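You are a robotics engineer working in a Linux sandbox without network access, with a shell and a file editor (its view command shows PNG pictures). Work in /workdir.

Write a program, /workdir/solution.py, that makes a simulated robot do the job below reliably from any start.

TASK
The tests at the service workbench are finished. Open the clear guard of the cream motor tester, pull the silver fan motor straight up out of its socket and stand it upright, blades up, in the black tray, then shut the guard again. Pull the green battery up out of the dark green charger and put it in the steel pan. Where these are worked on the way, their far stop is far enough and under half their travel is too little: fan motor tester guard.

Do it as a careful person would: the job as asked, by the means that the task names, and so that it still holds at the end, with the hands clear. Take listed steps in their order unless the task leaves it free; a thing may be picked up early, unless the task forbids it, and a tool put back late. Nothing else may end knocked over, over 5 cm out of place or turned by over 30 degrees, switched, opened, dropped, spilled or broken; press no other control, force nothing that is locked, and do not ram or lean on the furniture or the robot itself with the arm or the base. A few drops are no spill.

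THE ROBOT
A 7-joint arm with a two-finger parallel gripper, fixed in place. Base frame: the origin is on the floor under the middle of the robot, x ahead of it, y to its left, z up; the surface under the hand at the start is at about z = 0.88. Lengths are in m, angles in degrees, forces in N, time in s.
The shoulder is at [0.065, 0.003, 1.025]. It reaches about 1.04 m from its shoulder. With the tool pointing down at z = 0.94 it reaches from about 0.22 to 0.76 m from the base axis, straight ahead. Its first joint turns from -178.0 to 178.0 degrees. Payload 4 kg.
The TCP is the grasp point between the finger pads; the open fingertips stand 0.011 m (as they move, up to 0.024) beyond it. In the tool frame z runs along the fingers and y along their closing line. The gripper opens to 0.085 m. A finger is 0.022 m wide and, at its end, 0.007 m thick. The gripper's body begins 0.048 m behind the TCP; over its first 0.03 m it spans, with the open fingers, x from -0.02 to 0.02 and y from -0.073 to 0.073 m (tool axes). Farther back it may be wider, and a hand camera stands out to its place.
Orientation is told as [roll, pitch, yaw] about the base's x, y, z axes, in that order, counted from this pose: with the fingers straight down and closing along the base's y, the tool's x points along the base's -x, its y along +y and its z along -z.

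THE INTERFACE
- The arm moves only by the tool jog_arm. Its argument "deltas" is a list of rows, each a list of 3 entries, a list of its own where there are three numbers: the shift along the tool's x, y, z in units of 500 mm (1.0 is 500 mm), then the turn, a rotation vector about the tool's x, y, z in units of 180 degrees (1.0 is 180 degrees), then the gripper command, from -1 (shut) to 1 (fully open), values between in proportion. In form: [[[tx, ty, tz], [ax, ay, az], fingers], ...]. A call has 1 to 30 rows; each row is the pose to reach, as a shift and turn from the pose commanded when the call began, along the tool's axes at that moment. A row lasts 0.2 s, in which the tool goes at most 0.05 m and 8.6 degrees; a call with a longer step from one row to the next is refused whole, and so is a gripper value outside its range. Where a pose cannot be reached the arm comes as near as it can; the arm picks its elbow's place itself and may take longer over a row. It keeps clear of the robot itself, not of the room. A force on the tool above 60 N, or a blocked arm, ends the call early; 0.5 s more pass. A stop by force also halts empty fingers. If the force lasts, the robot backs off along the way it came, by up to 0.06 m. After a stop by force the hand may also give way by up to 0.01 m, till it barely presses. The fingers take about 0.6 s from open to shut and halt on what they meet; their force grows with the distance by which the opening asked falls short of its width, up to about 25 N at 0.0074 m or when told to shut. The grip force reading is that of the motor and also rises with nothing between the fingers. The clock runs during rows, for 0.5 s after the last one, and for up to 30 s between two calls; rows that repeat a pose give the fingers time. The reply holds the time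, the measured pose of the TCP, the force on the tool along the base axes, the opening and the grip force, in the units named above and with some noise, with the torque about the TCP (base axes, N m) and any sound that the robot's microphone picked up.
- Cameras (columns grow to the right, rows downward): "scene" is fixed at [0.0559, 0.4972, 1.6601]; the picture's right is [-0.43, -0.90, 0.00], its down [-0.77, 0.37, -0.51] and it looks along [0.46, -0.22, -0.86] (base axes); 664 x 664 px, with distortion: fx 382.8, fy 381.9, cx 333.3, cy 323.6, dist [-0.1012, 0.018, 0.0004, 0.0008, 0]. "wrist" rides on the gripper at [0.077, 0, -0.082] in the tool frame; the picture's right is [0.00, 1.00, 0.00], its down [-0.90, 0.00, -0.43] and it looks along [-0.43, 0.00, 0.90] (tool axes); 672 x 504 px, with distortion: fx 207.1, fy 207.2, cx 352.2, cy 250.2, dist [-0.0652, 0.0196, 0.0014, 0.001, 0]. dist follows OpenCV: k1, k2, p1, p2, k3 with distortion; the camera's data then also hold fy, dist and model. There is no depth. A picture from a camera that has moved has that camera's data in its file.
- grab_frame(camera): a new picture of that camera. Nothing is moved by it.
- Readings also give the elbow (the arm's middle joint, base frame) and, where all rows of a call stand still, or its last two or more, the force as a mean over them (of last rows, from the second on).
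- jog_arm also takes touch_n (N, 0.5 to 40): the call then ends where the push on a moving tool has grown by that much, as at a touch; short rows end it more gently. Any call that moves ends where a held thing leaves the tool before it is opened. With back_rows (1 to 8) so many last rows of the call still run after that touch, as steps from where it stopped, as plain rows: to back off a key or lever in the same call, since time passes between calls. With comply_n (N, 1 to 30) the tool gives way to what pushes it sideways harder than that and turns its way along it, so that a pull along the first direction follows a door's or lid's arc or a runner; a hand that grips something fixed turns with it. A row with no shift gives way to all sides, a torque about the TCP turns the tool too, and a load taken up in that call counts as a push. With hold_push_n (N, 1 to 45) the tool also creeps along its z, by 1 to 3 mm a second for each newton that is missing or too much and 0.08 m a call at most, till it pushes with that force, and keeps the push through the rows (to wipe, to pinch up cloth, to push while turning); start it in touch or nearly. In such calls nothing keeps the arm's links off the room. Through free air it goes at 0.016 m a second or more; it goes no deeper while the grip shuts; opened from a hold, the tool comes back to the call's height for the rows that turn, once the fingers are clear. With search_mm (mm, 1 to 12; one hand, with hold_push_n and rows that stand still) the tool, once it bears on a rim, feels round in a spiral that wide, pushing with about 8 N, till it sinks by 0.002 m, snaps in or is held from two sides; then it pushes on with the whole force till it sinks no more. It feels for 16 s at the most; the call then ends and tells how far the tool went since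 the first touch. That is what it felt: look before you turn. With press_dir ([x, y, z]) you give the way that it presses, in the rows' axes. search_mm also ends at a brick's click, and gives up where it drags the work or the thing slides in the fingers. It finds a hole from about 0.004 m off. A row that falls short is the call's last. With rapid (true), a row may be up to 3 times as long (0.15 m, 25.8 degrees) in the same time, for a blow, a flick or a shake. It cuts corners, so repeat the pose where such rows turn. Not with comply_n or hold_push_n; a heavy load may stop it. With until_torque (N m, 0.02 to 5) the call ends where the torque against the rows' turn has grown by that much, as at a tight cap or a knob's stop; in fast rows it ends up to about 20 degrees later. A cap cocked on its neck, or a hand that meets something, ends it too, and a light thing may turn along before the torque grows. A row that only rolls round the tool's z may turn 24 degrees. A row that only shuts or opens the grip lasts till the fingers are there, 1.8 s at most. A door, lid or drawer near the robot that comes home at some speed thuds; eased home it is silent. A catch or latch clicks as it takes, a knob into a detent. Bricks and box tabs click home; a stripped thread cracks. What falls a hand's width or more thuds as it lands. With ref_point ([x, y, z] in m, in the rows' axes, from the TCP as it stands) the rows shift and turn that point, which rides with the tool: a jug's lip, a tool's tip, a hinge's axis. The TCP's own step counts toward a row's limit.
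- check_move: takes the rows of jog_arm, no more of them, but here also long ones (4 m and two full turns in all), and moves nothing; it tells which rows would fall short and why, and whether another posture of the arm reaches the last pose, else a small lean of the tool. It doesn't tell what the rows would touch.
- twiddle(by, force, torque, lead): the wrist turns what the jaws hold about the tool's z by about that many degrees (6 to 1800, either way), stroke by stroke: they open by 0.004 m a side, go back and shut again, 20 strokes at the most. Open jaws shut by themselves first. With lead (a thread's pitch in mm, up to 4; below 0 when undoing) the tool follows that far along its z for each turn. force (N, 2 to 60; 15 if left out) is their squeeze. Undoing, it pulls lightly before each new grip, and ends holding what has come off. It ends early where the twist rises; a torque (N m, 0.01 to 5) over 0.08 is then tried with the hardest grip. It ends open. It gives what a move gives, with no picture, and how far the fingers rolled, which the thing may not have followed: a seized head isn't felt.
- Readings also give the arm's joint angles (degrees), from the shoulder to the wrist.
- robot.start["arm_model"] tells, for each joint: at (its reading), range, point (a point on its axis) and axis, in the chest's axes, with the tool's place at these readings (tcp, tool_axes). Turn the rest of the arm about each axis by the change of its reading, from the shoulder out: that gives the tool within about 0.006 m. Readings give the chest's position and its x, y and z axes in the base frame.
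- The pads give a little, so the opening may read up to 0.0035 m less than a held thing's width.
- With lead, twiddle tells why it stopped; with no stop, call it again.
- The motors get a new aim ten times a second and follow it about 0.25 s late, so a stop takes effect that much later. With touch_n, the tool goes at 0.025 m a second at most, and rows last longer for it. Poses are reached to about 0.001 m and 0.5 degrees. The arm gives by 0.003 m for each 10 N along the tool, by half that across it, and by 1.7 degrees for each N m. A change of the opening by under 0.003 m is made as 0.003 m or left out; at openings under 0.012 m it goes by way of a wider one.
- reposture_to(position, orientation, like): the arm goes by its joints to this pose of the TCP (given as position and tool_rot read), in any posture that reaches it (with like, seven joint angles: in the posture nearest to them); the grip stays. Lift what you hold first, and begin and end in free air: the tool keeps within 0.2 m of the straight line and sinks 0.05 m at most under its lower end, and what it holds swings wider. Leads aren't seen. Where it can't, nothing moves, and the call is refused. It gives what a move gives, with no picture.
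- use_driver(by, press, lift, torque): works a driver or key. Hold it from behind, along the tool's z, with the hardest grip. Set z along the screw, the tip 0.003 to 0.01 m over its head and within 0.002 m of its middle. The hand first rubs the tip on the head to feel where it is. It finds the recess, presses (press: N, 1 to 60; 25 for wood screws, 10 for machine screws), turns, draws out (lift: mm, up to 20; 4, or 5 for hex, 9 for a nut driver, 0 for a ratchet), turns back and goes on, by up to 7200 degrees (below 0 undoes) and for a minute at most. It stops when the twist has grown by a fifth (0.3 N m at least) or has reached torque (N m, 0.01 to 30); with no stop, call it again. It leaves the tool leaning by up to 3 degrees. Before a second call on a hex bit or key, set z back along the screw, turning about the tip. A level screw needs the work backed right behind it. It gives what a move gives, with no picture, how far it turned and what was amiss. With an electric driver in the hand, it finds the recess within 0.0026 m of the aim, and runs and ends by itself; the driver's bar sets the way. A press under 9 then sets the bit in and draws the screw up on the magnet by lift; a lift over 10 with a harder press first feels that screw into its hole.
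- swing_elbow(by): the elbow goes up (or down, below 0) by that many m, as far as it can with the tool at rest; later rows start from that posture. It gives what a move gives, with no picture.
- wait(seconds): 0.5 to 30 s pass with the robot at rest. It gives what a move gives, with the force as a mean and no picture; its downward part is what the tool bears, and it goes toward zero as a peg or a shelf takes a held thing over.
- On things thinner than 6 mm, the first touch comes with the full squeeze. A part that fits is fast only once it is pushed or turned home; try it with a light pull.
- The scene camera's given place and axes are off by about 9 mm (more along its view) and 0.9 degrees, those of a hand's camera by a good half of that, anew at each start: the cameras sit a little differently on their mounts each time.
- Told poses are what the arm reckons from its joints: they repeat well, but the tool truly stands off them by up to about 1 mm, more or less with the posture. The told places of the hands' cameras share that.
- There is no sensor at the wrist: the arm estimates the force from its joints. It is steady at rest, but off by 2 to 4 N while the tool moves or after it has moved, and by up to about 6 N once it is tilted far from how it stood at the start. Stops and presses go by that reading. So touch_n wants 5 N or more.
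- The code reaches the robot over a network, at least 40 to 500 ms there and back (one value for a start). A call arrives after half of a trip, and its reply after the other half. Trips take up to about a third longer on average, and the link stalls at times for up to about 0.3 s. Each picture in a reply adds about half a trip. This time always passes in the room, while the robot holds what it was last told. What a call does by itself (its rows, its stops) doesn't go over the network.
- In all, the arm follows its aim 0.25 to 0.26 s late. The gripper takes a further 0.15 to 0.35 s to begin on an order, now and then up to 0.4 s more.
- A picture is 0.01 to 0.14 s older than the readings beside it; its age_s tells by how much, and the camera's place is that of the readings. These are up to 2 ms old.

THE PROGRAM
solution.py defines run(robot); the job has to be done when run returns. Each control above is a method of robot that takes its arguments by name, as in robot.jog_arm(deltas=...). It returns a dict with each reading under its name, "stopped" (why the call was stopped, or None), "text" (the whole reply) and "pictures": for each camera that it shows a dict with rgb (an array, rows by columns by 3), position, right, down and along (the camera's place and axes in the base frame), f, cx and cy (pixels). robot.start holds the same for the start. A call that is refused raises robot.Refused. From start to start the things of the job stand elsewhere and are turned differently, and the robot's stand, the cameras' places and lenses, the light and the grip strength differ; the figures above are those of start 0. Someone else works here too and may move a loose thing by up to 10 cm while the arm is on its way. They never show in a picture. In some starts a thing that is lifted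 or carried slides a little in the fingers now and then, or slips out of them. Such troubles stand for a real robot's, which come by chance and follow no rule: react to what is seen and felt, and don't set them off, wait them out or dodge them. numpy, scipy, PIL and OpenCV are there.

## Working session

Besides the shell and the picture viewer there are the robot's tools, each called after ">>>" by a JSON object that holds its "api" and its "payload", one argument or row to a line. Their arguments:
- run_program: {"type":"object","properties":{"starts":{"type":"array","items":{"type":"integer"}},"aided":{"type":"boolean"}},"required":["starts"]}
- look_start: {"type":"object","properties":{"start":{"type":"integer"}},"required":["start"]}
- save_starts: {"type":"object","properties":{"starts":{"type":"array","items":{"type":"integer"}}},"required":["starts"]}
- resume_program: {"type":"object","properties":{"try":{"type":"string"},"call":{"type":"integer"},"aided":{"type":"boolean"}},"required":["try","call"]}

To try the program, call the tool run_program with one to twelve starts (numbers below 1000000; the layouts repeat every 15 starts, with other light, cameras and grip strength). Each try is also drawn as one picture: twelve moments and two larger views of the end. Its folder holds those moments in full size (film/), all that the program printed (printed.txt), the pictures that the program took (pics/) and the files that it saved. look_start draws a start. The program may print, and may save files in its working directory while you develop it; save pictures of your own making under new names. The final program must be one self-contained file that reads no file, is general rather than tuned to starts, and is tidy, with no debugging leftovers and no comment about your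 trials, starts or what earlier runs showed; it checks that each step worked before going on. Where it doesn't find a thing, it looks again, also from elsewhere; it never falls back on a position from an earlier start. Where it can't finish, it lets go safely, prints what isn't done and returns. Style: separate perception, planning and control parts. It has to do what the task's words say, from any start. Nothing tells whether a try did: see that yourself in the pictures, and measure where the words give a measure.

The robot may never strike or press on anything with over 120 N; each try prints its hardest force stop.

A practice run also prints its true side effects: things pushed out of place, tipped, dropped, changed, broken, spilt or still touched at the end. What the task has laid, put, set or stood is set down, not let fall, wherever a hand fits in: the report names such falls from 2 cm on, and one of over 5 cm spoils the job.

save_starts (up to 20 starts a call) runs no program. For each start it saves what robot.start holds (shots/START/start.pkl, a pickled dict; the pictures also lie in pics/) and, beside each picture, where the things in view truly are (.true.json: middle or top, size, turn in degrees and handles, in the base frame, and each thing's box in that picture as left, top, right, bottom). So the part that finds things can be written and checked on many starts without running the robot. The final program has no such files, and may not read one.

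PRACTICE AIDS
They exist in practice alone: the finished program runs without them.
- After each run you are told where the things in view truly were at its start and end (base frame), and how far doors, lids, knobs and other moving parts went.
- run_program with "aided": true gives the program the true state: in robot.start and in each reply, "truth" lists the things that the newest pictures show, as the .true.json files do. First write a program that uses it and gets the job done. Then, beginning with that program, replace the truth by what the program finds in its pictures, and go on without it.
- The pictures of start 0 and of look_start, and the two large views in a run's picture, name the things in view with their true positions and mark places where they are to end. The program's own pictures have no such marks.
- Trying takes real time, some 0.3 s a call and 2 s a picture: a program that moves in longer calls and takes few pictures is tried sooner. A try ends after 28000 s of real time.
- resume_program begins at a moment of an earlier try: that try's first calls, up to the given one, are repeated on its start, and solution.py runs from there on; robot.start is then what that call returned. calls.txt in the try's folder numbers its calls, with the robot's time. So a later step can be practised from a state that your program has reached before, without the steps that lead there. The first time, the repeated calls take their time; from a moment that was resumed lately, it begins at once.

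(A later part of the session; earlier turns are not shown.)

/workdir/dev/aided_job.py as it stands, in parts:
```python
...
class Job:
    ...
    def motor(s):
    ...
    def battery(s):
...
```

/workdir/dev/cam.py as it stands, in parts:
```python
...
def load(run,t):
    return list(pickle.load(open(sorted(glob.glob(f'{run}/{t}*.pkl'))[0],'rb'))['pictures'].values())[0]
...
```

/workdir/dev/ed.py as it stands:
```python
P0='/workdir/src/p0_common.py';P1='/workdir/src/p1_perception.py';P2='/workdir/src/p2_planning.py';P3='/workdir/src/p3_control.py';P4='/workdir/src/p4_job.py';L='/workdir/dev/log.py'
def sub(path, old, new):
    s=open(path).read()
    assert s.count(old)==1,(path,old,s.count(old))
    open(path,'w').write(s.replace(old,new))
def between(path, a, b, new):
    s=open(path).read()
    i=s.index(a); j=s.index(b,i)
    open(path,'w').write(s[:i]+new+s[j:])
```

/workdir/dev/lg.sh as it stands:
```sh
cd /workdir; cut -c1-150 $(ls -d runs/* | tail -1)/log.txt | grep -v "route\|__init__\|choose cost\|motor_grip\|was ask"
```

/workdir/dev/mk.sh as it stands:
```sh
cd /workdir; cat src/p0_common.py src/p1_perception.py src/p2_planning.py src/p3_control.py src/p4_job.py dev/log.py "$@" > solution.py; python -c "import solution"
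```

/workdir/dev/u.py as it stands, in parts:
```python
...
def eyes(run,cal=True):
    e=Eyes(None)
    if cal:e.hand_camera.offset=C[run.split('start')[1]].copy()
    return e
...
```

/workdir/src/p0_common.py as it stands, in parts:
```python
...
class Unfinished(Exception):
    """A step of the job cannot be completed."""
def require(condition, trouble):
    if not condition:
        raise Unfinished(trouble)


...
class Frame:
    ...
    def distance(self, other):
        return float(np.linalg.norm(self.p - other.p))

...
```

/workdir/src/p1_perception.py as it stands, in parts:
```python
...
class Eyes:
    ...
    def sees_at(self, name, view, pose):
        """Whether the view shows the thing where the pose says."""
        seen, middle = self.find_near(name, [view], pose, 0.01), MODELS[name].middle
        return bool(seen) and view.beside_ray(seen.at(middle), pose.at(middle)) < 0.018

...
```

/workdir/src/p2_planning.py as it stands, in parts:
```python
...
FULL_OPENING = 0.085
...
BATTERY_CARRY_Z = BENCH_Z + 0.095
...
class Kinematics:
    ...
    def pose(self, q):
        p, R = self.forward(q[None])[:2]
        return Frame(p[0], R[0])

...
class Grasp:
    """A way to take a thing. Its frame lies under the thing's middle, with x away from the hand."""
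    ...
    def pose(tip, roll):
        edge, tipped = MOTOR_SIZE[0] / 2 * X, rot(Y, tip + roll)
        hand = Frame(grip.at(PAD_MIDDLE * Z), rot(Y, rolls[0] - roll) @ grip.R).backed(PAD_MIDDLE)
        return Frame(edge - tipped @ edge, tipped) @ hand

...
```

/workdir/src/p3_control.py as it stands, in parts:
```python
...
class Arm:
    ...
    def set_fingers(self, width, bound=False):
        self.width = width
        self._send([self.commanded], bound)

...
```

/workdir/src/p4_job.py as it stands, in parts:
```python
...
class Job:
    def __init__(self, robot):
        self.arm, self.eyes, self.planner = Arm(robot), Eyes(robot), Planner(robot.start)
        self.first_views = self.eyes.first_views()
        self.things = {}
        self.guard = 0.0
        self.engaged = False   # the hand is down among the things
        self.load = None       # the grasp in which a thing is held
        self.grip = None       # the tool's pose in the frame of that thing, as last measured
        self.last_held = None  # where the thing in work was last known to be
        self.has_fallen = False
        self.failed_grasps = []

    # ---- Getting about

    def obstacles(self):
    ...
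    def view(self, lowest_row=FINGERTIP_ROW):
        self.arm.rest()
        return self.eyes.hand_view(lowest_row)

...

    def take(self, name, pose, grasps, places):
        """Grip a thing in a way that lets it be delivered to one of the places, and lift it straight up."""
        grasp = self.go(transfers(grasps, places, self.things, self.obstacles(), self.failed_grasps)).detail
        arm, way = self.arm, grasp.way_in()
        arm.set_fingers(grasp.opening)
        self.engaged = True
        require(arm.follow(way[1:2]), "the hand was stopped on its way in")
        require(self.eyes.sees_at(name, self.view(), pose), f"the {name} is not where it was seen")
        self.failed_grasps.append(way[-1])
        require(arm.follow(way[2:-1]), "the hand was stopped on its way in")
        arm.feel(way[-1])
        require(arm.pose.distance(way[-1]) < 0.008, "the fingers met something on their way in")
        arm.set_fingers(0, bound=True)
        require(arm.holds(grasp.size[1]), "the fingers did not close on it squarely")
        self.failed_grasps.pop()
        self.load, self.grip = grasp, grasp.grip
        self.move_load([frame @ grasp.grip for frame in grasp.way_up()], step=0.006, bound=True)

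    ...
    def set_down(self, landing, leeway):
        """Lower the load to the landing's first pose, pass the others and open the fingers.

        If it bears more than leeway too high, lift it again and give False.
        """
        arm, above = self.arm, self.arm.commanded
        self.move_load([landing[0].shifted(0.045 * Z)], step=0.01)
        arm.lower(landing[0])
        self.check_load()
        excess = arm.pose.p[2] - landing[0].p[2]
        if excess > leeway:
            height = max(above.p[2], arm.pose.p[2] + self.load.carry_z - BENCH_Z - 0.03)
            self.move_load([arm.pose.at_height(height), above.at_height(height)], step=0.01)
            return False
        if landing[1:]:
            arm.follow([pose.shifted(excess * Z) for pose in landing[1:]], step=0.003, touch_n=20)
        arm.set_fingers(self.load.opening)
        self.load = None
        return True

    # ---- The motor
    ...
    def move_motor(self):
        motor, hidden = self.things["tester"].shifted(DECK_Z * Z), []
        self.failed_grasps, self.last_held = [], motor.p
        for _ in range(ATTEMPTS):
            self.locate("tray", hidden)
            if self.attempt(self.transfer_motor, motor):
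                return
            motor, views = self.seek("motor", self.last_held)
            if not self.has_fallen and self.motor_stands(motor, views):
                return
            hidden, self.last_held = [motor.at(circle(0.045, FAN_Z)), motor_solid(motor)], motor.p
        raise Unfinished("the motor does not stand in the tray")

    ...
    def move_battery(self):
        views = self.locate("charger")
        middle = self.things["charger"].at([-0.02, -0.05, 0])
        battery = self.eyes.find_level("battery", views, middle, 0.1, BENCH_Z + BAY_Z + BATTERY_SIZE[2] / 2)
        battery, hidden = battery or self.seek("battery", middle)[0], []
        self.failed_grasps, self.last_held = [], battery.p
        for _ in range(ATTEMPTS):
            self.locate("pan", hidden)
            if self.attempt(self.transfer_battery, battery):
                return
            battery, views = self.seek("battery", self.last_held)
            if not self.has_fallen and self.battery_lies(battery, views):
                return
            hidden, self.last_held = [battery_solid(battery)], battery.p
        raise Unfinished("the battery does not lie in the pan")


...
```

```bash
cd /workdir && cat src/p2_planning.py; cat dev/stub.py dev/x6.py; ls runs | tail -30
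```

```text
# ======================================================================================
# Planning
# ======================================================================================

MAST = np.array([-0.055, 0.165])
HAND_CAMERA = np.array([0.077, 0.0, -0.082])
PALM_CORNER = np.array([-0.02, 0.0, -0.048])
PAD_MIDDLE = 0.008
FULL_OPENING = 0.085
MOTOR_LEAN = 64.0
MOTOR_CARRY_Z = BENCH_Z + 0.090
BATTERY_CARRY_Z = BENCH_Z + 0.095

# Balls (x, y, z, radius) in the tool frame that cover the hand, its cameras and its fingers.
HAND_BALLS = np.array(
    [[0, 0, -z, 0.047] for z in (0.16, 0.21, 0.26)]
    + [[0, 0, -0.115, 0.042], [-0.040, 0, -0.122, 0.016], [0.088, 0, -0.092, 0.024]]
    + [[0.066, y, -0.150, 0.024] for y in (-0.03, 0.03)]
    + [[0, y, -0.075, 0.018] for y in (-0.056, 0, 0.056)])
FINGER_BALLS = np.array([[0, side * y, z, 0.016] for side in (-1, 0, 1)
                         for y, z in ((0.042, 0.008), (0.050, -0.020), (0.060, -0.045))])
TOOL_BALLS = np.vstack([HAND_BALLS, FINGER_BALLS])
LINK_RADIUS = 0.06


class Kinematics:
    """The arm's kinematics, for many postures at once."""

    def __init__(self, start):
        model = start["arm_model"]
        chest = Frame(np.array(start["chest position"]), np.array(start["chest axes"]).T)
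        self.rest = np.array(model["at"])
        self.low, self.high = np.array(model["range"]).T
        self.points = chest.at(model["point"])
        axes = np.array(model["axis"]) @ chest.R.T
        self.axes = axes / np.linalg.norm(axes, axis=1, keepdims=True)
        self.skew = np.cross(np.eye(3), self.axes[:, None])
        self.tcp = chest.at(model["tcp"])
        self.tool_axes = Rotation.from_matrix(chest.R @ np.array(model["tool_axes"]).T).as_matrix()

    def forward(self, q):
        """The tool's position and axes, and the joints' points and axes."""
        angle = np.radians(q - self.rest)[..., None, None]
        turns = np.eye(3) + np.sin(angle) * self.skew + (1 - np.cos(angle)) * (self.skew @ self.skew)
        R, t = np.broadcast_to(np.eye(3), (len(q), 3, 3)), np.zeros((len(q), 3))
        points, axes = np.empty((2, len(q), 7, 3))
        for i in range(7):
            points[:, i], axes[:, i] = R @ self.points[i] + t, R @ self.axes[i]
            R = R @ turns[:, i]
            t = points[:, i] - R @ self.points[i]
        return R @ self.tcp + t, R @ self.tool_axes, points, axes

    def pose(self, q):
        p, R = self.forward(q[None])[:2]
        return Frame(p[0], R[0])

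    def solve(self, q, p, R, rounds, mobility=1.0):
        """Move by least joint motion, as the arm does. Gives postures, misses and agility."""
        for _ in range(rounds):
            tcp, tool, points, axes = self.forward(q)
            turn = Rotation.from_matrix(R @ tool.transpose(0, 2, 1)).as_rotvec()
            error = np.concatenate([p - tcp, 0.3 * turn], axis=1)
            miss = np.linalg.norm(error, axis=1)
            error *= (0.12 / np.maximum(miss, 0.12))[:, None]
            JT = np.concatenate([np.cross(axes, tcp[:, None] - points), 0.3 * axes], axis=2) * mobility
            JJT = JT.transpose(0, 2, 1) @ JT
            q = q + np.degrees(JT @ np.linalg.solve(JJT + 2e-4 * np.eye(6), error[..., None]))[..., 0]
        return q, miss, np.sqrt(np.abs(np.linalg.eigvalsh(JJT)[:, 0]))

    def postures(self, poses, swivels=(-40.0, 0.0, 40.0)):
        """Elbow-up postures that reach the poses, with the index of the pose for each."""
        index = np.repeat(np.arange(len(poses)), len(swivels))
        p, R = np.array([f.p for f in poses])[index], np.array([f.R for f in poses])[index]
        wrist = p - 0.3 * R[:, :, 2] - self.points[0]
        q = np.tile([0.0, 20.0, 0.0, 90.0, 0.0, 60.0, 0.0], (len(p), 1))
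        q[:, 2] = np.tile(swivels, len(poses))
        q[:, 0] = np.degrees(np.arctan2(wrist[:, 1], wrist[:, 0])) + 0.8 * q[:, 2]
        q, miss, _ = self.solve(q, p, R, 30, mobility=np.array([1, 1, 0, 1, 1, 1, 1])[:, None])
        flipped = q * [1, 1, 1, 1, 1, -1, 1] + [0, 0, 0, 0, 180, 0, 180]
        q, index = wrap(np.vstack([q, flipped])), np.tile(index, 2)
        good = (np.tile(miss, 2) < 0.002) & (self.joint_room(q) > 0)
        return q[good], index[good]

    def joint_room(self, q):
        return np.minimum(q - self.low, self.high - q).min(axis=1)


@dataclass
class Box:
    frame: Frame
    half: np.ndarray

    @staticmethod
    def within(frame, low, high):
        low, high = np.array(low), np.array(high)
        return Box(Frame(frame.at((low + high) / 2), frame.R), (high - low) / 2)

    def distance(self, points):
        outside = np.abs(self.frame.local(points)) - self.half
        return np.linalg.norm(np.maximum(outside, 0), axis=-1) + np.minimum(outside.max(axis=-1), 0)


@dataclass
class Option:
    """One way to do a step: tool poses to pass, and how much less it is liked than the best."""
    poses: list
    cost: float = 0.0
    detail: object = None


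class Planner:
    """Chooses postures and ways that keep clear of joint limits, singularities and obstacles."""

    def __init__(self, start):
        self.kinematics = Kinematics(start)
        self.scene_camera = np.array(start["pictures"]["scene"]["position"])
        self.random = np.random.default_rng(0)

    def clearance(self, q, obstacles, balls):
        """The least gap between the arm with these tool balls and the obstacles or the robot."""
        tcp, tool, joints, _ = self.kinematics.forward(q)
        parts = np.array([0.35, 0.7, 1.0])[:, None]
        links = [joints[:, [a]] + parts * (joints[:, [b]] - joints[:, [a]]) for a, b in ((1, 3), (3, 5))]
        centres = np.concatenate(links + [tcp[:, None] + balls[:, :3] @ tool.transpose(0, 2, 1)], axis=1)
        radii = np.concatenate([np.full(6, LINK_RADIUS), balls[:, 3]])
        gap = np.minimum(centres[..., 2] - BENCH_Z, np.linalg.norm(centres[..., :2] - MAST, axis=-1) - 0.035)
        gap = np.minimum(gap, np.linalg.norm(centres - self.scene_camera, axis=-1) - 0.08)
        for obstacle in obstacles:
            gap = np.minimum(gap, obstacle.distance(centres))
        hand = centres[:, 5:]
        column = hand - joints[:, [1]]
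        column[..., 2] = np.maximum(column[..., 2], 0)
        upper_arm = hand[:, :, None] - links[0][:, None, :2]
        own = np.minimum(np.linalg.norm(column, axis=-1), np.linalg.norm(upper_arm, axis=-1).min(axis=2))
        gap[:, 5:] = np.minimum(gap[:, 5:], own - 0.07)
        return (gap - radii).min(axis=1)

    def choose(self, options, obstacles, now, balls=HAND_BALLS, stay=False):
        """The best option and the posture to begin it in; with stay, that is the present one."""
        require(options, "there is no room for the fingers")
        if stay:
            q, index = np.tile(now, (len(options), 1)), np.arange(len(options))
        else:
            q, index = self.kinematics.postures([option.poses[0] for option in options])
        require(len(q), "it is out of reach")
        p = np.array([[f.p for f in option.poses] for option in options])[index]
        R = np.array([[f.R for f in option.poses] for option in options])[index]
        first, safety = q, np.ones(len(q))
        for k in range(p.shape[1]):
            q, miss, agility = self.kinematics.solve(q, p[:, k], R[:, k], 5)
            safety = np.minimum.reduce([
                safety, (0.004 - miss) / 0.002, (self.kinematics.joint_room(q) - 3) / 12,
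                (agility - 0.015) / 0.045, self.clearance(q, obstacles, balls) / 0.025])
        cost = np.array([option.cost for option in options])[index]
        cost += np.abs(first - now).max(axis=1) / 1500 + np.abs(first[:, 2]) / 800
        best = np.argmax(np.where(safety > 0, np.sqrt(np.abs(safety)) - cost, -np.inf))
        require(safety[best] > 0, "there is no clear way for the arm")
        return options[index[best]], first[best]

    def route(self, now, goal, obstacles, detour):
        """Postures to pass on a clear way through joint space from now to goal; detour (0 to 1) bends the way."""
        def clear(starts, ends, room):
            """Which straight ways keep their distance; close to their start, room is enough."""
            parts = np.linspace(0, 1, 16)[:, None]
            ways = starts[..., None, :] + parts * (ends - starts)[:, None]
            gap = self.clearance(ways.reshape(-1, 7), obstacles, TOOL_BALLS).reshape(len(ends), -1)
            return (gap >= np.minimum(room + 0.15 * parts.T, 0.05)).all(axis=1)

        def length(a, b):
            return np.linalg.norm(a - b, axis=-1)

        rooms = self.clearance(np.array([now, goal]), obstacles, TOOL_BALLS) - 0.005
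        spread = np.linspace(detour, 1, 200)[:, None] * [50, 45, 40, 45, 50, 60, 60]
        for share in (0.0, 0.0, 0.5, 0.5, 0.5, 0.5):
            middles = now + (0.5 + self.random.uniform(-share, share, (len(spread), 1))) * (goal - now)
            vias = middles + spread * self.random.normal(size=spread.shape)
            vias = np.clip(vias, self.kinematics.low + 5, self.kinematics.high - 5)
            leaving, arriving = clear(now, vias, rooms[0]), clear(goal, vias, rooms[1])
            if (leaving & arriving).any():
                best = np.argmin(np.where(leaving & arriving, length(now, vias) + length(vias, goal), np.inf))
                return [vias[best], goal] if best or share or detour else [goal]
            if share and leaving.any() and arriving.any():
                firsts, seconds = self.random.choice(vias[leaving], 300), self.random.choice(vias[arriving], 300)
                total = length(now, firsts) + length(firsts, seconds) + length(seconds, goal)
                total[~clear(firsts, seconds, 0.05)] = np.inf
                if np.isfinite(total.min()):
                    return [firsts[total.argmin()], seconds[total.argmin()], goal]
        raise Unfinished("there is no clear way for the arm")

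    def hops(self, now, goal):
        """Split a straight way in joint space until the tool runs nearly straight in each part."""
        tcp = self.kinematics.forward(np.linspace(now, goal, 9))[0]
        off = tcp - np.linspace(tcp[0], tcp[-1], 9)
        if np.linalg.norm(off, axis=1).max() < 0.08 and tcp[:, 2].min() > tcp[[0, -1], 2].min() - 0.02:
            return [goal]
        middle = (now + goal) / 2
        return self.hops(now, middle) + self.hops(middle, goal)


# ---- What is in the way

def walls(frame, size):
    for axis, side in itertools.product((0, 1), (-1, 1)):
        low, high = size * [-0.5, -0.5, 0], size * [0.5, 0.5, 1]
        low[axis], high[axis] = side * size[axis] / 2 + np.array([-0.002, 0.002])
        yield Box.within(frame, low, high)


def controls(things):
    """The keys and switches, which nothing may touch or fall on."""
    extents = {"tester": ([-0.19, -0.115, 0], [-0.15, -0.02, DECK_Z + 0.012]),
               "charger": ([-0.066, -0.165, 0], [-0.026, -0.138, BAY_Z + 0.012])}
    return [Box.within(things[name], *extent) for name, extent in extents.items() if name in things]


def obstacles_of(things, guard_angle):
    """Boxes round the things that are known. The room well behind the tester counts as a wall."""
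    boxes = controls(things)
    if "tester" in things:
        boxes += [Box.within(things["tester"], [-0.208, -0.128, 0], [0.128, 0.128, DECK_Z]),
                  Box.within(things["tester"], [0.29, -2, 0], [1, 2, 2])]
    if "tester" in things and guard_angle is not None:
        guard = swung(things["tester"], guard_angle)
        boxes += [Box.within(guard, [-0.105, -0.105, DECK_Z], [0.105, 0.105, 0.156]),
                  Box.within(guard, [-0.142, -0.056, 0.106], [-0.105, 0.056, 0.118])]
    if "charger" in things:
        boxes.append(Box.within(things["charger"], [-0.108, -0.167, 0], [0.058, 0.046, BAY_Z]))
    for name, size in (("tray", TRAY_SIZE), ("pan", PAN_SIZE)):
        if name in things:
            boxes += walls(things[name], size)
    return boxes


# Between steps the arm stays above whatever else stands on the bench.
CLUTTER = Box.within(BASE, [-2, -2, 0], [2, 2, BENCH_Z + 0.12])


# ---- Looking, and working the guard

def look_options(point, distance, headings=range(0, 360, 30), best_lean=0):
    """Poses from which the hand camera sees the point above the fingers."""
    options = []
    for heading, lean in itertools.product(headings, (-10, 5, 20, 35)):
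        R = leaning(heading, lean)
        pose = Frame(point - R @ (HAND_CAMERA + distance * Z), R)
        options.append(Option([pose], abs(lean - best_lean) / 200, heading))
    return options


def handle_pose(tester, angle, style):
    """The tool's pose for holding the handle bar; the bar rolls between the pads on the arc."""
    lean_shut, lean_open, skew, roll = style
    lean = lean_shut + (lean_open - lean_shut) * angle / GUARD_OPEN
    R = tester.R @ rot(Y, -lean) @ rot(X, skew) @ FINGERS_DOWN @ rot(Z, roll)
    return Frame(swung(tester, angle).at(HANDLE), R).backed(0.003)


def guard_options(tester, start, end):
    """Ways to take the handle at one angle of the guard and swing it to another."""
    options = []
    for style in itertools.product((35, 50, 60), (45, 55), (-25, -12, 0, 12, 25), (-90, 90)):
        arc = [handle_pose(tester, angle, style) for angle in np.linspace(start, end, 9)]
        cost = abs(style[0] - 50) / 300 + abs(style[1] - 45) / 200 + abs(style[2]) / 500
        options.append(Option([arc[0].backed(0.13)] + arc + [arc[-1].backed(0.13)], cost, style))
    return options


# ---- Taking and placing

@dataclass
class Grasp:
    """A way to take a thing. Its frame lies under the thing's middle, with x away from the hand."""
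    frame: Frame
    size: np.ndarray
    approach: list  # tool poses in that frame, from clear above down to the grip
    opening: float
    carry_z: float
    cost: float
    turn: float = 0.0  # about the vertical, once it is lifted

    @property
    def grip(self):
        return self.approach[-1]

    def way_in(self):
        return [self.frame @ pose for pose in self.approach]

    def way_up(self):
        """The thing's frames as it goes straight up, is turned and is then held level."""
        middle = self.frame.at(self.size[2] / 2 * Z)
        level = Frame(middle, self.frame.R).levelled().spun(self.turn)
        level = level.at_height(max(self.carry_z, self.frame.p[2] + 0.03))
        room = 0.025 * min(1, self.frame.tilt / 25)
        lifted = self.frame.shifted((level.p[2] + self.size[2] / 2 + room - middle[2]) * Z)
        way = [Frame(lifted.p, rot(Z, part * self.turn) @ lifted.R) for part in (0, 0.5, 1)]
        return way + [way[-1].towards(level, 0.5), level]

    def finger_gap(self, obstacles):
        """How near the open fingers come to anything on the way in."""
        points = [[x, side * (self.opening / 2 + part * max(0.007, 0.003 - 0.4 * z)), z]
                  for x in (-0.011, 0.011) for side in (-1, 1) for part in (0.2, 0.6, 1)
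                  for z in np.linspace(-0.03, 0.011, 24)]
        way = self.way_in()
        points = np.array([a.towards(b, part).at(points) for a, b in zip(way, way[1:]) for part in (0.3, 0.6, 1)])
        return min([points[..., 2].min() - BENCH_Z] + [box.distance(points).min() for box in obstacles])


def way_past(start, end, boxes):
    """Points along a short level way from start to end that avoids passing over the boxes."""
    parts = np.linspace(0, 1, 13)[1:, None]
    bulges = [np.cross(Z, end - start) * share for share in np.linspace(-0.5, 0.5, 21)]
    ways = np.array([start + parts * (end - start) + np.sin(np.pi * parts) * bulge for bulge in bulges])
    over = sum(box.distance(ways * [1, 1, 0] + BENCH_Z * Z) < 0.045 for box in boxes)
    return ways[np.argmin(over.sum(axis=1) + 3 * np.abs(np.linspace(-1, 1, 21)))]


def deliveries(held, grip, places, things):
    """Ways to carry a thing from the frame held to one of the places and to leave it there."""
    for place, leaving, cost in places:
        way = way_past(held.p, place.at_height(held.p[2]).p, controls(things))
        for timing in (0.5, 1, 2):
            turns = wrap(place.yaw - held.yaw) * (np.arange(1, len(way) + 1) / len(way)) ** timing
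            carry = [Frame(point, rot(Z, turn) @ held.R) @ grip for point, turn in zip(way, turns)]
            yield Option(carry + leaving, cost + 0.02 * (timing != 1), (carry, place))


def transfers(grasps, places, things, obstacles, failed):
    """Ways to take a thing and deliver it. Grasps like the failed ones are liked less."""
    options = []
    for grasp in grasps:
        gap = grasp.finger_gap(obstacles)
        if gap < -0.001:
            continue
        way_in, way_up = grasp.way_in(), grasp.way_up()
        lead = way_in + [frame @ grasp.grip for frame in way_up]
        cost = grasp.cost + 30 * max(0.008 - gap, 0)
        cost += 0.3 * sum(np.linalg.norm(pose.turn_to(way_in[-1])) < 30 for pose in failed)
        options += [Option(lead + option.poses, cost + option.cost, grasp)
                    for option in deliveries(way_up[-1], grasp.grip, places(way_up[-1], grasp, things), things)]
    return options


# The fingers pass under the blades and the palm stops short of them; the higher ways clear the tray's rim.
MOTOR_APPROACH = [facing_motor(*step) for step in
                  ((0.125, 0.18, 55), (0.105, 0.07, 60), (0.068, 0.037, MOTOR_LEAN), (0.0255, 0.032, MOTOR_LEAN))]
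HIGH_APPROACH = [facing_motor(*step) for step in
                 ((0.125, 0.18, 55), (0.105, 0.082, 58), (0.068, 0.062, 59), (0.0255, 0.038, 60))]
MOTOR_RETREAT = [facing_motor(*step) for step in ((0.070, 0.0565, 60), (0.105, 0.080, 58), (0.100, 0.17, 35))]


def motor_grasps(motor):
    turns = (0, -90, 90, 180) if motor.tilt > 30 else (0,)
    for side, turn, approach in itertools.product((0, 90, 180, 270), turns, (MOTOR_APPROACH, HIGH_APPROACH)):
        cost = abs(turn) / 1000 + 0.5 * (approach is HIGH_APPROACH)
        yield Grasp(motor.spun(side), MOTOR_SIZE, approach, FULL_OPENING, MOTOR_CARRY_Z, cost, turn)


def swing_of(grip):
    """How far the motor has swung forward between the pads."""
    return 180 - grip.tilt - MOTOR_LEAN


def motor_landing(place, grip):
    """Tool poses that set the motor on its far edge and roll it back by as much as it has swung.

    It stays tipped just enough to keep the hand off the tray's rim.
    """
    def pose(tip, roll):
        edge, tipped = MOTOR_SIZE[0] / 2 * X, rot(Y, tip + roll)
        hand = Frame(grip.at(PAD_MIDDLE * Z), rot(Y, rolls[0] - roll) @ grip.R).backed(PAD_MIDDLE)
        return Frame(edge - tipped @ edge, tipped) @ hand

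    rolls = np.arange(max(swing_of(grip), 0), -2, -4)
    rim = TRAY_SIZE[2] - FLOOR_Z + 0.011
    tip = next((tip for tip in np.arange(0, 15, 0.5) if pose(tip, 0).at(PALM_CORNER)[2] > rim), 15)
    return [place @ pose(tip, roll) for roll in rolls]


def motor_leaving(place, grip):
    return motor_landing(place, grip)[-1:] + [place @ pose for pose in MOTOR_RETREAT]


def deck_places(held, grasp, things):
    """A free spot on the tester, between its socket and its display, where the motor can be gripped anew."""
    for side in range(-120, 121, 30):
        place = things["tester"] @ Frame.upright(-0.098, 0.035, DECK_Z, side)
        yield place, motor_leaving(place, grasp.grip), abs(wrap(place.yaw - held.yaw)) / 1000


def tray_places(held, grasp, things):
    """Places in the tray, best with the hand coming over one of its long walls."""
    for side, turn in itertools.product((0, 90, 180, 270), (-16, -8, 0, 8, 16)):
        lengthwise = side % 180 == 0
        place = things["tray"] @ Frame.upright(0, 0, FLOOR_Z, side)
        place = place @ Frame.upright(0.02 if lengthwise else 0.004, 0, 0, turn)
        if abs(wrap(place.yaw - held.yaw)) < 140:
            cost = lengthwise + abs(turn) / 100 + abs(wrap(place.yaw - held.yaw)) / 1000
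            yield place, motor_leaving(place, grasp.grip), cost


def battery_grasps(battery):
    """Grasps over any face that is turned upwards, best across a narrow side."""
    for turn, lean in itertools.product(Rotation.create_group("O").as_matrix(), (-25, -12, 0, 12, 25)):
        size = np.abs(turn.T) @ BATTERY_SIZE
        frame = (battery @ Frame(np.zeros(3), turn)).backed(size[2] / 2)
        if frame.tilt < 55:
            grip = Frame((size[2] - 0.014) * Z, leaning(0, lean))
            approach = [grip.backed(distance) for distance in (0.16, 0.08, 0.04, 0.0)]
            cost = abs(lean) / 200 + frame.tilt / 200 + 0.5 * (size[1] > 0.06)
            yield Grasp(frame, size, approach, min(size[1] + 0.022, FULL_OPENING), BATTERY_CARRY_Z, cost)


def pan_places(held, grasp, things):
    for turn in (-90, -45, 0, 45, 90):
        place = Frame(things["pan"].at(FLOOR_Z * Z), rot(Z, turn) @ held.R)
        yield place, [place @ grasp.grip, (place @ grasp.grip).shifted(0.15 * Z)], abs(turn) / 500


def rests_in(point, container, size, height):
    """Whether a thing's middle is inside the container, no higher than height above its floor."""
    local = container.local(point)
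    return bool((np.abs(local[:2]) < size[:2] / 2 - 0.02).all() and local[2] < FLOOR_Z + height)


def lies_free(middle, things):
    """Whether a loose thing can have its middle there, outside the bench, the tester and the charger."""
    solids = obstacles_of({name: things[name] for name in ("tester", "charger")}, None)
    return middle[2] > BENCH_Z + 0.018 and all(solid.distance(middle) > 0.012 for solid in solids)



import re,pickle,os
def dev_job(robot,run,guard=95.0):
    s=int(run.split('start')[1]);d=pickle.load(open(f'/workdir/shots/{s%15}/start.pkl','rb'))
    st=dict(robot.start);st['pictures']={c:robot.grab_frame(camera=c)['pictures'][c] for c in('scene','wrist')}
    if 'arm_model' not in st: st['arm_model']=d['arm_model']
    class R:
        start=st
        def __getattr__(s,n): return getattr(robot,n)
    job=Job(R());t=open(f'/workdir/runs/{run}/log.txt').read()
    fr=lambda m:Frame.upright(*np.array(m[0].split(),float),float(m[1]))
    job.things['tester']=fr(re.findall(r'calibrate_hand.*-> \(\[([-0-9. e]+)\] y([-0-9.]+)',t)[-1])
    job.eyes.hand_camera.offset=np.array(re.findall(r'calibrate_hand.*\[([-0-9. e]+)\]\n',t)[-1].split(),float)
    for n in('charger','pan','tray'):
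        job.things[n]=fr(re.findall(r'find_level %s.* 0.15 -> \(\[([-0-9. e]+)\] y([-0-9.]+)'%n,t)[0])
    job.guard=guard
    return job
def holding_motor(job):
    job.arm.width=0;job.engaged=True
    job.load=next(motor_grasps(job.things['tester'].shifted(DECK_Z*Z)));job.grip=job.load.grip
def say(job,tag):
    r=job.arm.reply;print(tag,job.arm.pose.p,'op',r['opening'],'F',r['force'],r['stopped'])

def battery_drops(job,parts):
    carry=job.carry_to_pan;parts=list(parts)
    def bad(rel):
        if not parts: return carry(rel)
        part,tilt=parts.pop(0);arm=job.arm
        goal=job.things['pan'].p if isinstance(part,float) else part
        p=arm.pose.p+(part if isinstance(part,float) else 1)*(goal-arm.pose.p)*[1,1,0]
        arm.follow([Frame(p,arm.pose.R@rot(Y,tilt))]);arm.set_fingers(.07);arm.set_fingers(0);job.check_load()
    job.carry_to_pan=bad
    try: job.move_battery();print('battery done')
    except Unfinished as e: print('FAILED',e);job.let_go()
def run(robot):
    battery_drops(dev_job(robot,'023_start19',0.0),[(.3,15),(.62,10),(1.0,20),(1.15,0)])
023_start19
023_start2
023_start6
024_start19
025_start19
026_start19
027_start19
028_start19
029_start19
030_start19
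031_start19
032_start19
033_start20
033_start21
033_start22
033_start23
034_start21
034_start24
034_start25
034_start26
034_start27
034_start28
036_start24
036_start29
036_start30
036_start31
036_start32
036_start33
036_start34
037_start19
```

```bash
cd /workdir/dev && python - <<'E'
from ed import *
sub(P4,'''        self.has_fallen = False
        self.failed_grasps = []

    # ---- Getting about
''','''        self.has_fallen = False
        self.failed_grasps, self.doubted_places = [], []

    # ---- Getting about
''')
sub(P4,'''        self.has_fallen = False
        try:
''','''        try:
''')
sub(P4,'''    def take(self, name, pose, grasps, places):
''','''    def begin_with(self, pose):
        """Turn to the next thing, which is at the pose."""
        self.last_held, self.has_fallen = pose.p, False
        self.failed_grasps, self.doubted_places = [], []

    def check_place(self, name, pose):
        """Glance at a thing before it is gripped. A place that a search has borne out since is not doubted again."""
        if any(pose.distance(place) < 0.015 for place in self.doubted_places):
            return
        if not self.eyes.sees_at(name, self.view(), pose):
            self.doubted_places.append(pose)
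            raise Unfinished(f"the {name} is not where it was seen")

    def take(self, name, pose, grasps, places):
''')
sub(P4,'''        require(self.eyes.sees_at(name, self.view(), pose), f"the {name} is not where it was seen")
''','''        self.check_place(name, pose)
''')
sub(P4,'''        arm.set_fingers(self.load.opening)
        self.load = None
        return True
''','''        arm.set_fingers(self.load.opening)
        self.load, self.has_fallen = None, False
        return True
''')
sub(P4,'''        self.failed_grasps, self.last_held = [], motor.p
''','''        self.begin_with(motor)
''')
sub(P4,'''        self.failed_grasps, self.last_held = [], battery.p
''','''        self.begin_with(battery)
''')
E
cd /workdir && sh dev/mk.sh dev/stub.py dev/x6.py
```

```text
(no output)
```

>>> {"api": "resume_program", "payload": {
  "try": "023_start19",
  "call": 87
}}

```text
start 19: the program crashed; ended at 903 s after 345 calls; force stops 1, the hardest at 60 N; side effects: battery is still touched; picture: runs/038_start19/film.png
truly, at the start (base frame, m): fan motor tester guard middle [0.51, -0.47, 1.0], turned to -0.0 degrees (shut 0.0, open 95.0); fan motor middle [0.51, -0.475, 0.959], turned -180.0 degrees; tray top [0.36, -0.205, 0.884], turned 14.0 degrees; tool battery middle [0.155, -0.6, 0.94], turned -180.0 degrees; red pan top [0.088, -0.301, 0.884], turned -159.0 degrees; deli tray middle [0.36, -0.205, 0.9], turned 14.0 degrees; fan motor tester test key middle [0.47, -0.305, 0.934], slid to -0.0 (shut 0.0, open 0.003); fan motor tester power switch middle [0.41, -0.305, 0.936], turned to -7.0 degrees (shut -7.0, open 7.0)
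truly, at the end (base frame, m): fan motor tester guard middle [0.51, -0.47, 1.0], turned to -0.0 degrees (shut 0.0, open 95.0); fan motor middle [0.366, -0.216, 0.913], turned -171.0 degrees; tray top [0.36, -0.203, 0.884], turned 14.0 degrees; tool battery middle [0.089, -0.298, 1.004], turned 86.0 degrees; red pan top [0.088, -0.301, 0.884], turned -159.0 degrees; drip pan middle [0.088, -0.301, 0.907], turned -159.0 degrees; battery charger power switch middle [0.005, -0.555, 0.921], turned to -7.0 degrees (shut -7.0, open 7.0); fan motor blades middle [0.366, -0.216, 0.95], turned to 4.5 degrees (shut 0.0, open 360.0); temperature logger middle [-0.15, -0.165, 0.891], turned -177.0 degrees; deli tray middle [0.36, -0.203, 0.9], turned 14.0 degrees; fan motor tester power switch middle [0.41, -0.305, 0.936], turned to -7.0 degrees (shut -7.0, open 7.0); temperature logger middle [-0.21, -0.165, 0.891], turned -177.0 degrees; fan motor tester test key middle [0.47, -0.305, 0.934], slid to -0.0 (shut 0.0, open 0.003); temperature logger middle [-0.27, -0.165, 0.891], turned -175.0 degrees; logger reader read key middle [-0.315, -0.385, 0.924], slid to -0.0 (shut 0.0, open 0.003)
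truly, parts that move: fan motor tester guard turns from 0 (shut) to 95 (open) degrees: -0 at the start, -0 to 95 on the way, -0 at the end; fan motor tester test key slides from 0 (shut) to 3 (open) mm: -0 at the start, -0 to -0 on the way, -0 at the end; fan motor tester power switch turns from -7 (shut) to 7 (open) degrees: -7 at the start, -7 to -7 on the way, -7 at the end; fan motor blades turns from 0 (shut) to 360 (open) degrees: 0 at the start, -0.8 to 4.5 on the way, 4.5 at the end; flaring tool screw turns from 0 (shut) to 720 (open) degrees: 0 at the start, 0 to 0 on the way, 0 at the end; battery charger power switch turns from -7 (shut) to 7 (open) degrees: -7 at the start, -7 to -7 on the way, -7 at the end; logger reader read key slides from 0 (shut) to 3 (open) mm: -0 at the start, -0 to -0 on the way, -0 at the end; logger reader print key slides from 0 (shut) to 3 (open) mm: -0 at the start, -0 to -0 on the way, -0 at the end
Looking again, because it slipped out of the fingers.
Looking again, because it slipped out of the fingers.
Looking again, because the fingers met something on their way in.
Looking again, because the fingers met something on their way in.
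Looking again, because the fingers met something on their way in.
Looking again, because the fingers met something on their way in.
Looking again, because the fingers met something on their way in.
Traceback (most recent call last):
  File "solution.py", line 1679, in run
    battery_drops(dev_job(robot,'023_start19',0.0),[(.3,15),(.62,10),(1.0,20),(1.15,0)])
    ~~~~~~~~~~~~~^^^^^^^^^^^^^^^^^^^^^^^^^^^^^^^^^^^^^^^^^^^^^^^^^^^^^^^^^^^^^^^^^^^^^^^
  File "solution.py", line 1676, in battery_drops
    try: job.move_battery();print('battery done')
         ~~~~~~~~~~~~~~~~^^
  File "solution.py", line 1566, in move_battery
    if self.attempt(self.transfer_battery, battery):
       ~~~~~~~~~~~~^^^^^^^^^^^^^^^^^^^^^^^^^^^^^^^^
  File "solution.py", line 1261, in attempt
    action(*arguments)
    ~~~~~~^^^^^^^^^^^^
  File "solution.py", line 1542, in transfer_battery
    if self.set_down([place @ grasp.grip], 0.038):
                      ~~~~~~^~~~~~~~~~~~
TypeError: unsupported operand type(s) for @: 'NoneType' and 'Frame'
```

```bash
cd /workdir && sh dev/lg.sh | cut -c1-170 | head -120; cat dev/w.py
```

```text
t181 find_level charger [1] [ 0.154 -0.6    0.88 ] 0.15 -> ([ 0.154 -0.6    0.88 ] y-90.2 t0.0) q0.64 pic1
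t181 find_level battery [1] [ 0.104 -0.58   0.88 ] 0.1 0.9400000000000001 -> ([ 0.155 -0.6    0.94 ] y-90.0 t0.0) q0.93 pic1
t188 find_level pan [1] [ 0.088 -0.301  0.88 ] 0.15 -> ([ 0.088 -0.301  0.88 ] y-159.6 t0.0) q0.82 pic2
t199 find_near battery [1] ([ 0.155 -0.6    0.94 ] y-90.0 t0.0) 0.01 -> ([ 0.158 -0.6    0.913] y89.9 t22.0) q0.80 pic3
t208 take battery ([ 0.155 -0.6    0.94 ] y-90.0 t0.0) generator function -> None op 0.0479 tcp [ 0.154 -0.6    1.011]
t219 let_go -> None op 0.0851 tcp [ 0.135 -0.464  1.17 ]
t236 find_loose battery [3] [ 0.135 -0.51   0.93 ] 0.15 -> ([ 0.138 -0.505  0.941] y90.7 t10.2) q0.88 pic6
t265 find_loose battery [6] [ 0.138 -0.505  0.941] 0.02 -> ([ 0.136 -0.503  0.94 ] y91.2 t1.2) q0.72 pic9
t265 seek battery [ 0.135 -0.51   1.011] -> [2] op 0.0851 tcp [ 0.137 -0.553  1.11 ]
t280 find_level pan [1] [ 0.088 -0.301  0.88 ] 0.15 -> ([ 0.089 -0.301  0.88 ] y-159.6 t0.0) q0.81 pic10
t291 find_near battery [1] ([ 0.136 -0.503  0.94 ] y91.2 t1.2) 0.01 -> ([ 0.141 -0.494  0.916] y93.7 t22.2) q0.68 pic11
t301 take battery ([ 0.136 -0.503  0.94 ] y91.2 t1.2) generator function -> None op 0.0479 tcp [ 0.136 -0.502  1.011]
t312 let_go -> None op 0.0851 tcp [ 0.106 -0.359  1.179]
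t336 find_loose battery [3] [ 0.106 -0.377  0.93 ] 0.15 -> ([ 0.071 -0.465  0.9  ] y174.5 t13.8) q0.85 pic14
t360 find_loose battery [6] [ 0.071 -0.465  0.9  ] 0.02 -> ([ 0.071 -0.461  0.901] y-4.9 t92.8) q0.70 pic17
t360 seek battery [ 0.106 -0.377  1.011] -> [2] op 0.0851 tcp [ 0.149 -0.511  1.051]
t369 find_level pan [1] [ 0.089 -0.301  0.88 ] 0.15 -> ([ 0.089 -0.301  0.88 ] y20.4 t0.0) q0.81 pic18
t386 find_near battery [1] ([ 0.071 -0.461  0.901] y-4.9 t92.8) 0.01 -> ([ 0.074 -0.446  0.895] y7.9 t60.9) q0.55 raw([ 0.074 -0.446  0.895] y7.9 t60.
t389 take RAISED the fingers met something on their way in
t395 let_go -> None op 0.0851 tcp [ 0.072 -0.454  1.109]
t418 find_loose battery [3] [ 0.071 -0.461  0.93 ] 0.15 -> ([ 0.14  -0.447  0.895] y-5.8 t86.9) q0.86 pic22
t440 find_loose battery [3] [ 0.071 -0.461  0.93 ] 0.3 -> ([ 0.141 -0.447  0.899] y175.9 t89.2) q0.69 pic25
t467 find_loose battery [6] [ 0.141 -0.447  0.899] 0.02 -> ([ 0.14  -0.447  0.901] y-5.3 t89.3) q0.65 pic28
t467 seek battery [ 0.071 -0.461  0.901] -> [2] op 0.0851 tcp [ 0.095 -0.526  1.05 ]
t484 find_level pan [1] [ 0.089 -0.301  0.88 ] 0.15 -> ([ 0.089 -0.301  0.88 ] y-159.5 t0.0) q0.82 pic29
t498 find_near battery [1] ([ 0.14  -0.447  0.901] y-5.3 t89.3) 0.01 -> ([ 0.122 -0.443  0.867] y-3.8 t55.0) q0.79 pic30
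t502 take RAISED the fingers met something on their way in
t508 let_go -> None op 0.0851 tcp [ 0.141 -0.445  1.099]
t526 find_loose battery [3] [ 0.14  -0.447  0.93 ] 0.15 -> ([ 0.141 -0.448  0.892] y173.9 t4.1) q0.87 pic33
t557 find_loose battery [3] [ 0.14  -0.447  0.93 ] 0.3 -> ([ 0.14  -0.448  0.9  ] y-3.9 t85.9) q0.84 pic36
t582 find_loose battery [6] [ 0.14  -0.448  0.9  ] 0.02 -> ([ 0.14  -0.447  0.902] y174.7 t91.0) q0.77 pic39
t582 seek battery [ 0.14  -0.447  0.901] -> [2] op 0.0851 tcp [ 0.094 -0.526  1.05 ]
t600 find_level pan [1] [ 0.089 -0.301  0.88 ] 0.15 -> ([ 0.089 -0.301  0.88 ] y20.5 t0.0) q0.80 pic40
t615 find_near battery [1] ([ 0.14  -0.447  0.902] y174.7 t91.0) 0.01 -> ([ 0.155 -0.449  0.874] y-4.7 t64.3) q0.71 pic41
t619 take RAISED the fingers met something on their way in
t626 let_go -> None op 0.0851 tcp [ 0.142 -0.445  1.098]
t644 find_loose battery [3] [ 0.14  -0.447  0.93 ] 0.15 -> ([ 0.139 -0.445  0.901] y-5.5 t8.1) q0.87 pic44
t670 find_loose battery [6] [ 0.139 -0.445  0.901] 0.02 -> ([ 0.14  -0.448  0.901] y-5.6 t94.1) q0.74 pic47
t670 seek battery [ 0.14  -0.447  0.902] -> [2] op 0.0851 tcp [ 0.217 -0.49   1.052]
t678 find_level pan [1] [ 0.089 -0.301  0.88 ] 0.15 -> ([ 0.089 -0.301  0.88 ] y20.5 t0.0) q0.80 pic48
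t696 find_near battery [1] ([ 0.14  -0.448  0.901] y-5.6 t94.1) 0.01 -> ([ 0.125 -0.448  0.882] y174.2 t118.4) q0.64 pic49
t701 take RAISED the fingers met something on their way in
t707 let_go -> None op 0.0851 tcp [ 0.141 -0.44   1.09 ]
t725 find_loose battery [3] [ 0.14  -0.448  0.93 ] 0.15 -> ([ 0.14  -0.446  0.9  ] y-4.0 t2.9) q0.88 pic52
t750 find_loose battery [6] [ 0.14  -0.446  0.9  ] 0.02 -> ([ 0.139 -0.447  0.902] y174.5 t89.5) q0.79 pic55
t750 seek battery [ 0.14  -0.448  0.901] -> [2] op 0.0851 tcp [ 0.094 -0.524  1.051]
t766 find_level pan [1] [ 0.089 -0.301  0.88 ] 0.15 -> ([ 0.089 -0.301  0.88 ] y-159.4 t0.0) q0.82 pic56
t780 find_near battery [1] ([ 0.139 -0.447  0.902] y174.5 t89.5) 0.01 -> ([ 0.157 -0.448  0.875] y-4.9 t65.8) q0.85 pic57
t785 take RAISED the fingers met something on their way in
t791 let_go -> None op 0.0851 tcp [ 0.144 -0.449  1.1  ]
t810 find_loose battery [3] [ 0.139 -0.447  0.93 ] 0.15 -> ([ 0.141 -0.446  0.895] y-7.1 t8.1) q0.84 pic60
t831 find_loose battery [3] [ 0.139 -0.447  0.93 ] 0.3 -> ([ 0.14  -0.448  0.9  ] y-3.2 t86.7) q0.85 pic63
t857 find_loose battery [6] [ 0.14  -0.448  0.9  ] 0.02 -> ([ 0.14  -0.447  0.901] y175.0 t91.0) q0.72 pic66
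t857 seek battery [ 0.139 -0.447  0.902] -> [2] op 0.0851 tcp [ 0.094 -0.526  1.051]
t876 find_level pan [1] [ 0.089 -0.301  0.88 ] 0.15 -> ([ 0.089 -0.301  0.88 ] y20.5 t0.0) q0.81 pic67
t889 find_near battery [1] ([ 0.14  -0.447  0.901] y175.0 t91.0) 0.01 -> ([ 0.139 -0.449  0.9  ] y-5.5 t87.9) q0.62 pic68
t899 take battery ([ 0.14  -0.447  0.901] y175.0 t91.0) generator function -> None op 0.0759 tcp [ 0.14  -0.447  1.01 ]
from u import *
import json,os,re
def pics(run):
    "pictures in the order taken; index 0 is unused (start), so pic n of the log is entry n"
    return [None]+[f for f in sorted(glob.glob(f'/workdir/runs/{run}/pics/*.png')) if not os.path.basename(f).startswith('000')]
def pic(f):
    d=json.load(open(f[:-4]+'.json'));d['rgb']=cv2.imread(f)[...,::-1].copy();return d
def run_eyes(run):
    e=Eyes(None);t=open(f'/workdir/runs/{run}/log.txt').read()
    for k,c in(('calibrate_hand',e.hand_camera),('calibrate_scene',e.scene_camera)):
        m=re.findall(k+r'.*\[([-0-9. e]+)\]\n',t)
        if m:c.offset=np.array(m[-1].split(),float)
    return e
def view(e,run,n):
    f=pics(run)[n];return View(pic(f),e.hand_camera,280) if 'wrist' in f else View(pic(f),e.scene_camera)
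if __name__=='__main__':
    ims=[]
    for a in sys.argv[3:]:
        run,ns=a.split(':')
        for n in ns.split(','):
            im=cv2.imread(pics(run)[int(n)]);im=im[80:584] if im.shape[0]>600 else im;im=cv2.copyMakeBorder(im,0,0,0,672-im.shape[1],0)
            im=cv2.resize(im,None,fx=float(sys.argv[2]),fy=float(sys.argv[2]),interpolation=cv2.INTER_AREA);cv2.putText(im,run+':'+n,(5,16),0,.5,(0,0,255),1);ims.append(im)
    sheet(ims,int(sys.argv[1]))
```

```bash
cd /workdir/dev && grep -B3 -A1 "take RAISED" ../runs/038_start19/log.txt | cut -c1-220 | grep "stop\|RAISED"; grep "60\b.*N\|force" ../runs/038_start19/log.txt | cut -c1-200 | head; python w.py 3 0.62 038_start19:19,22,30,33,44,71
```

```text
t389   stop: stopped in row 6: the force on the tool changed by as much as was aske [] [ 0.072 -0.459  0.939] op 0.0851 [-0.2, -0.5, 2.4]
t389 take RAISED the fingers met something on their way in
t502   stop: stopped in row 9: the force on the tool changed by as much as was aske [] [ 0.14  -0.447  0.929] op 0.0724 [-0.6, 0.8, 1.0]
t502 take RAISED the fingers met something on their way in
t619   stop: stopped in row 10: the force on the tool changed by as much as was ask [] [ 0.14  -0.447  0.928] op 0.0724 [0.6, -0.1, 4.3]
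t619 take RAISED the fingers met something on their way in
t701   stop: stopped in row 11: the force on the tool changed by as much as was ask [] [ 0.14  -0.448  0.92 ] op 0.0728 [0.0, 0.7, 4.0]
t701 take RAISED the fingers met something on their way in
t785   stop: stopped in row 10: the force on the tool changed by as much as was ask [] [ 0.14  -0.448  0.931] op 0.0724 [0.3, 0.6, 0.8]
t785 take RAISED the fingers met something on their way in
t389   stop: stopped in row 6: the force on the tool changed by as much as was aske [] [ 0.072 -0.459  0.939] op 0.0851 [-0.2, -0.5, 2.4]
t502   stop: stopped in row 9: the force on the tool changed by as much as was aske [] [ 0.14  -0.447  0.929] op 0.0724 [-0.6, 0.8, 1.0]
t619   stop: stopped in row 10: the force on the tool changed by as much as was ask [] [ 0.14  -0.447  0.928] op 0.0724 [0.6, -0.1, 4.3]
t701   stop: stopped in row 11: the force on the tool changed by as much as was ask [] [ 0.14  -0.448  0.92 ] op 0.0728 [0.0, 0.7, 4.0]
t785   stop: stopped in row 10: the force on the tool changed by as much as was ask [] [ 0.14  -0.448  0.931] op 0.0724 [0.3, 0.6, 0.8]
```

View /workdir/dev/v.png

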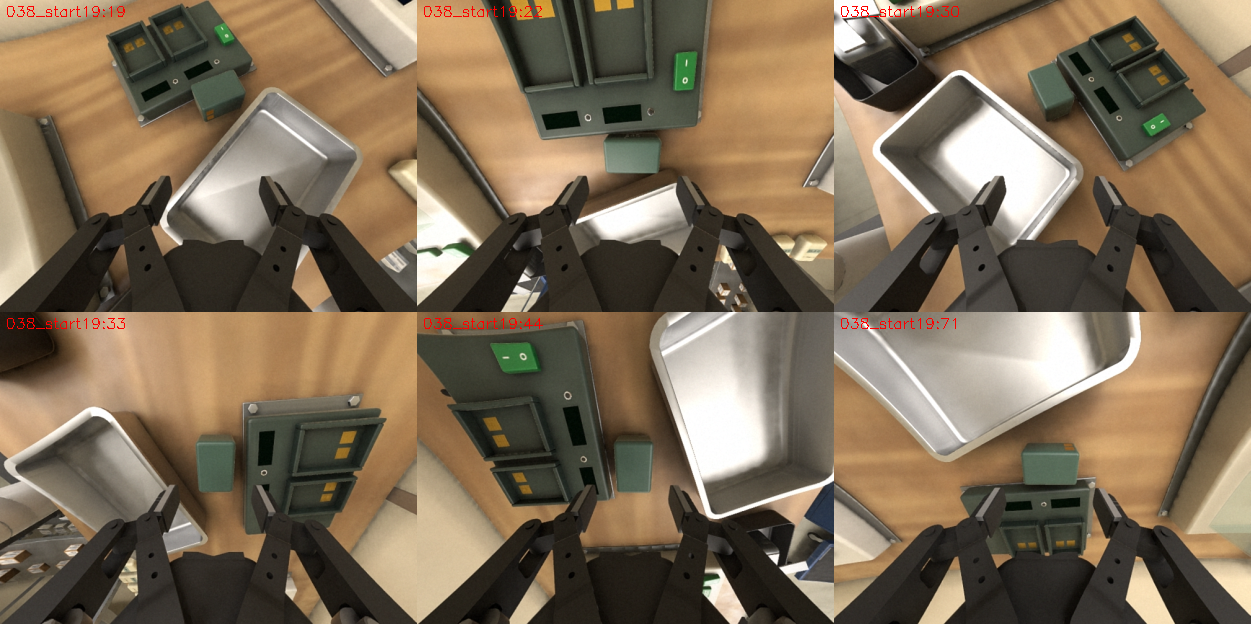

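```bash
cd /workdir/dev && python - <<'E'
from ed import *
sub(P2,'''    """Grasps over any face that is turned upwards, best across a narrow side."""''','''    """Grasps over any face that is turned upwards, best across a narrow side and with room beside the pads."""''')
sub(P2,'''            yield Grasp(frame, size, approach, min(size[1] + 0.022, FULL_OPENING), BATTERY_CARRY_Z, cost)
''','''            for slack, dislike in ((0.022, 0.0), (0.012, 0.08)):
                opening = min(size[1] + slack, FULL_OPENING)
                yield Grasp(frame, size, approach, opening, BATTERY_CARRY_Z, cost + dislike)
''')
s=open('x6.py').read().replace("arm.set_fingers(.07)","arm.set_fingers(.085)");open('x6.py','w').write(s)
E
cd /workdir && sh dev/mk.sh
```

```text
(no output)
```

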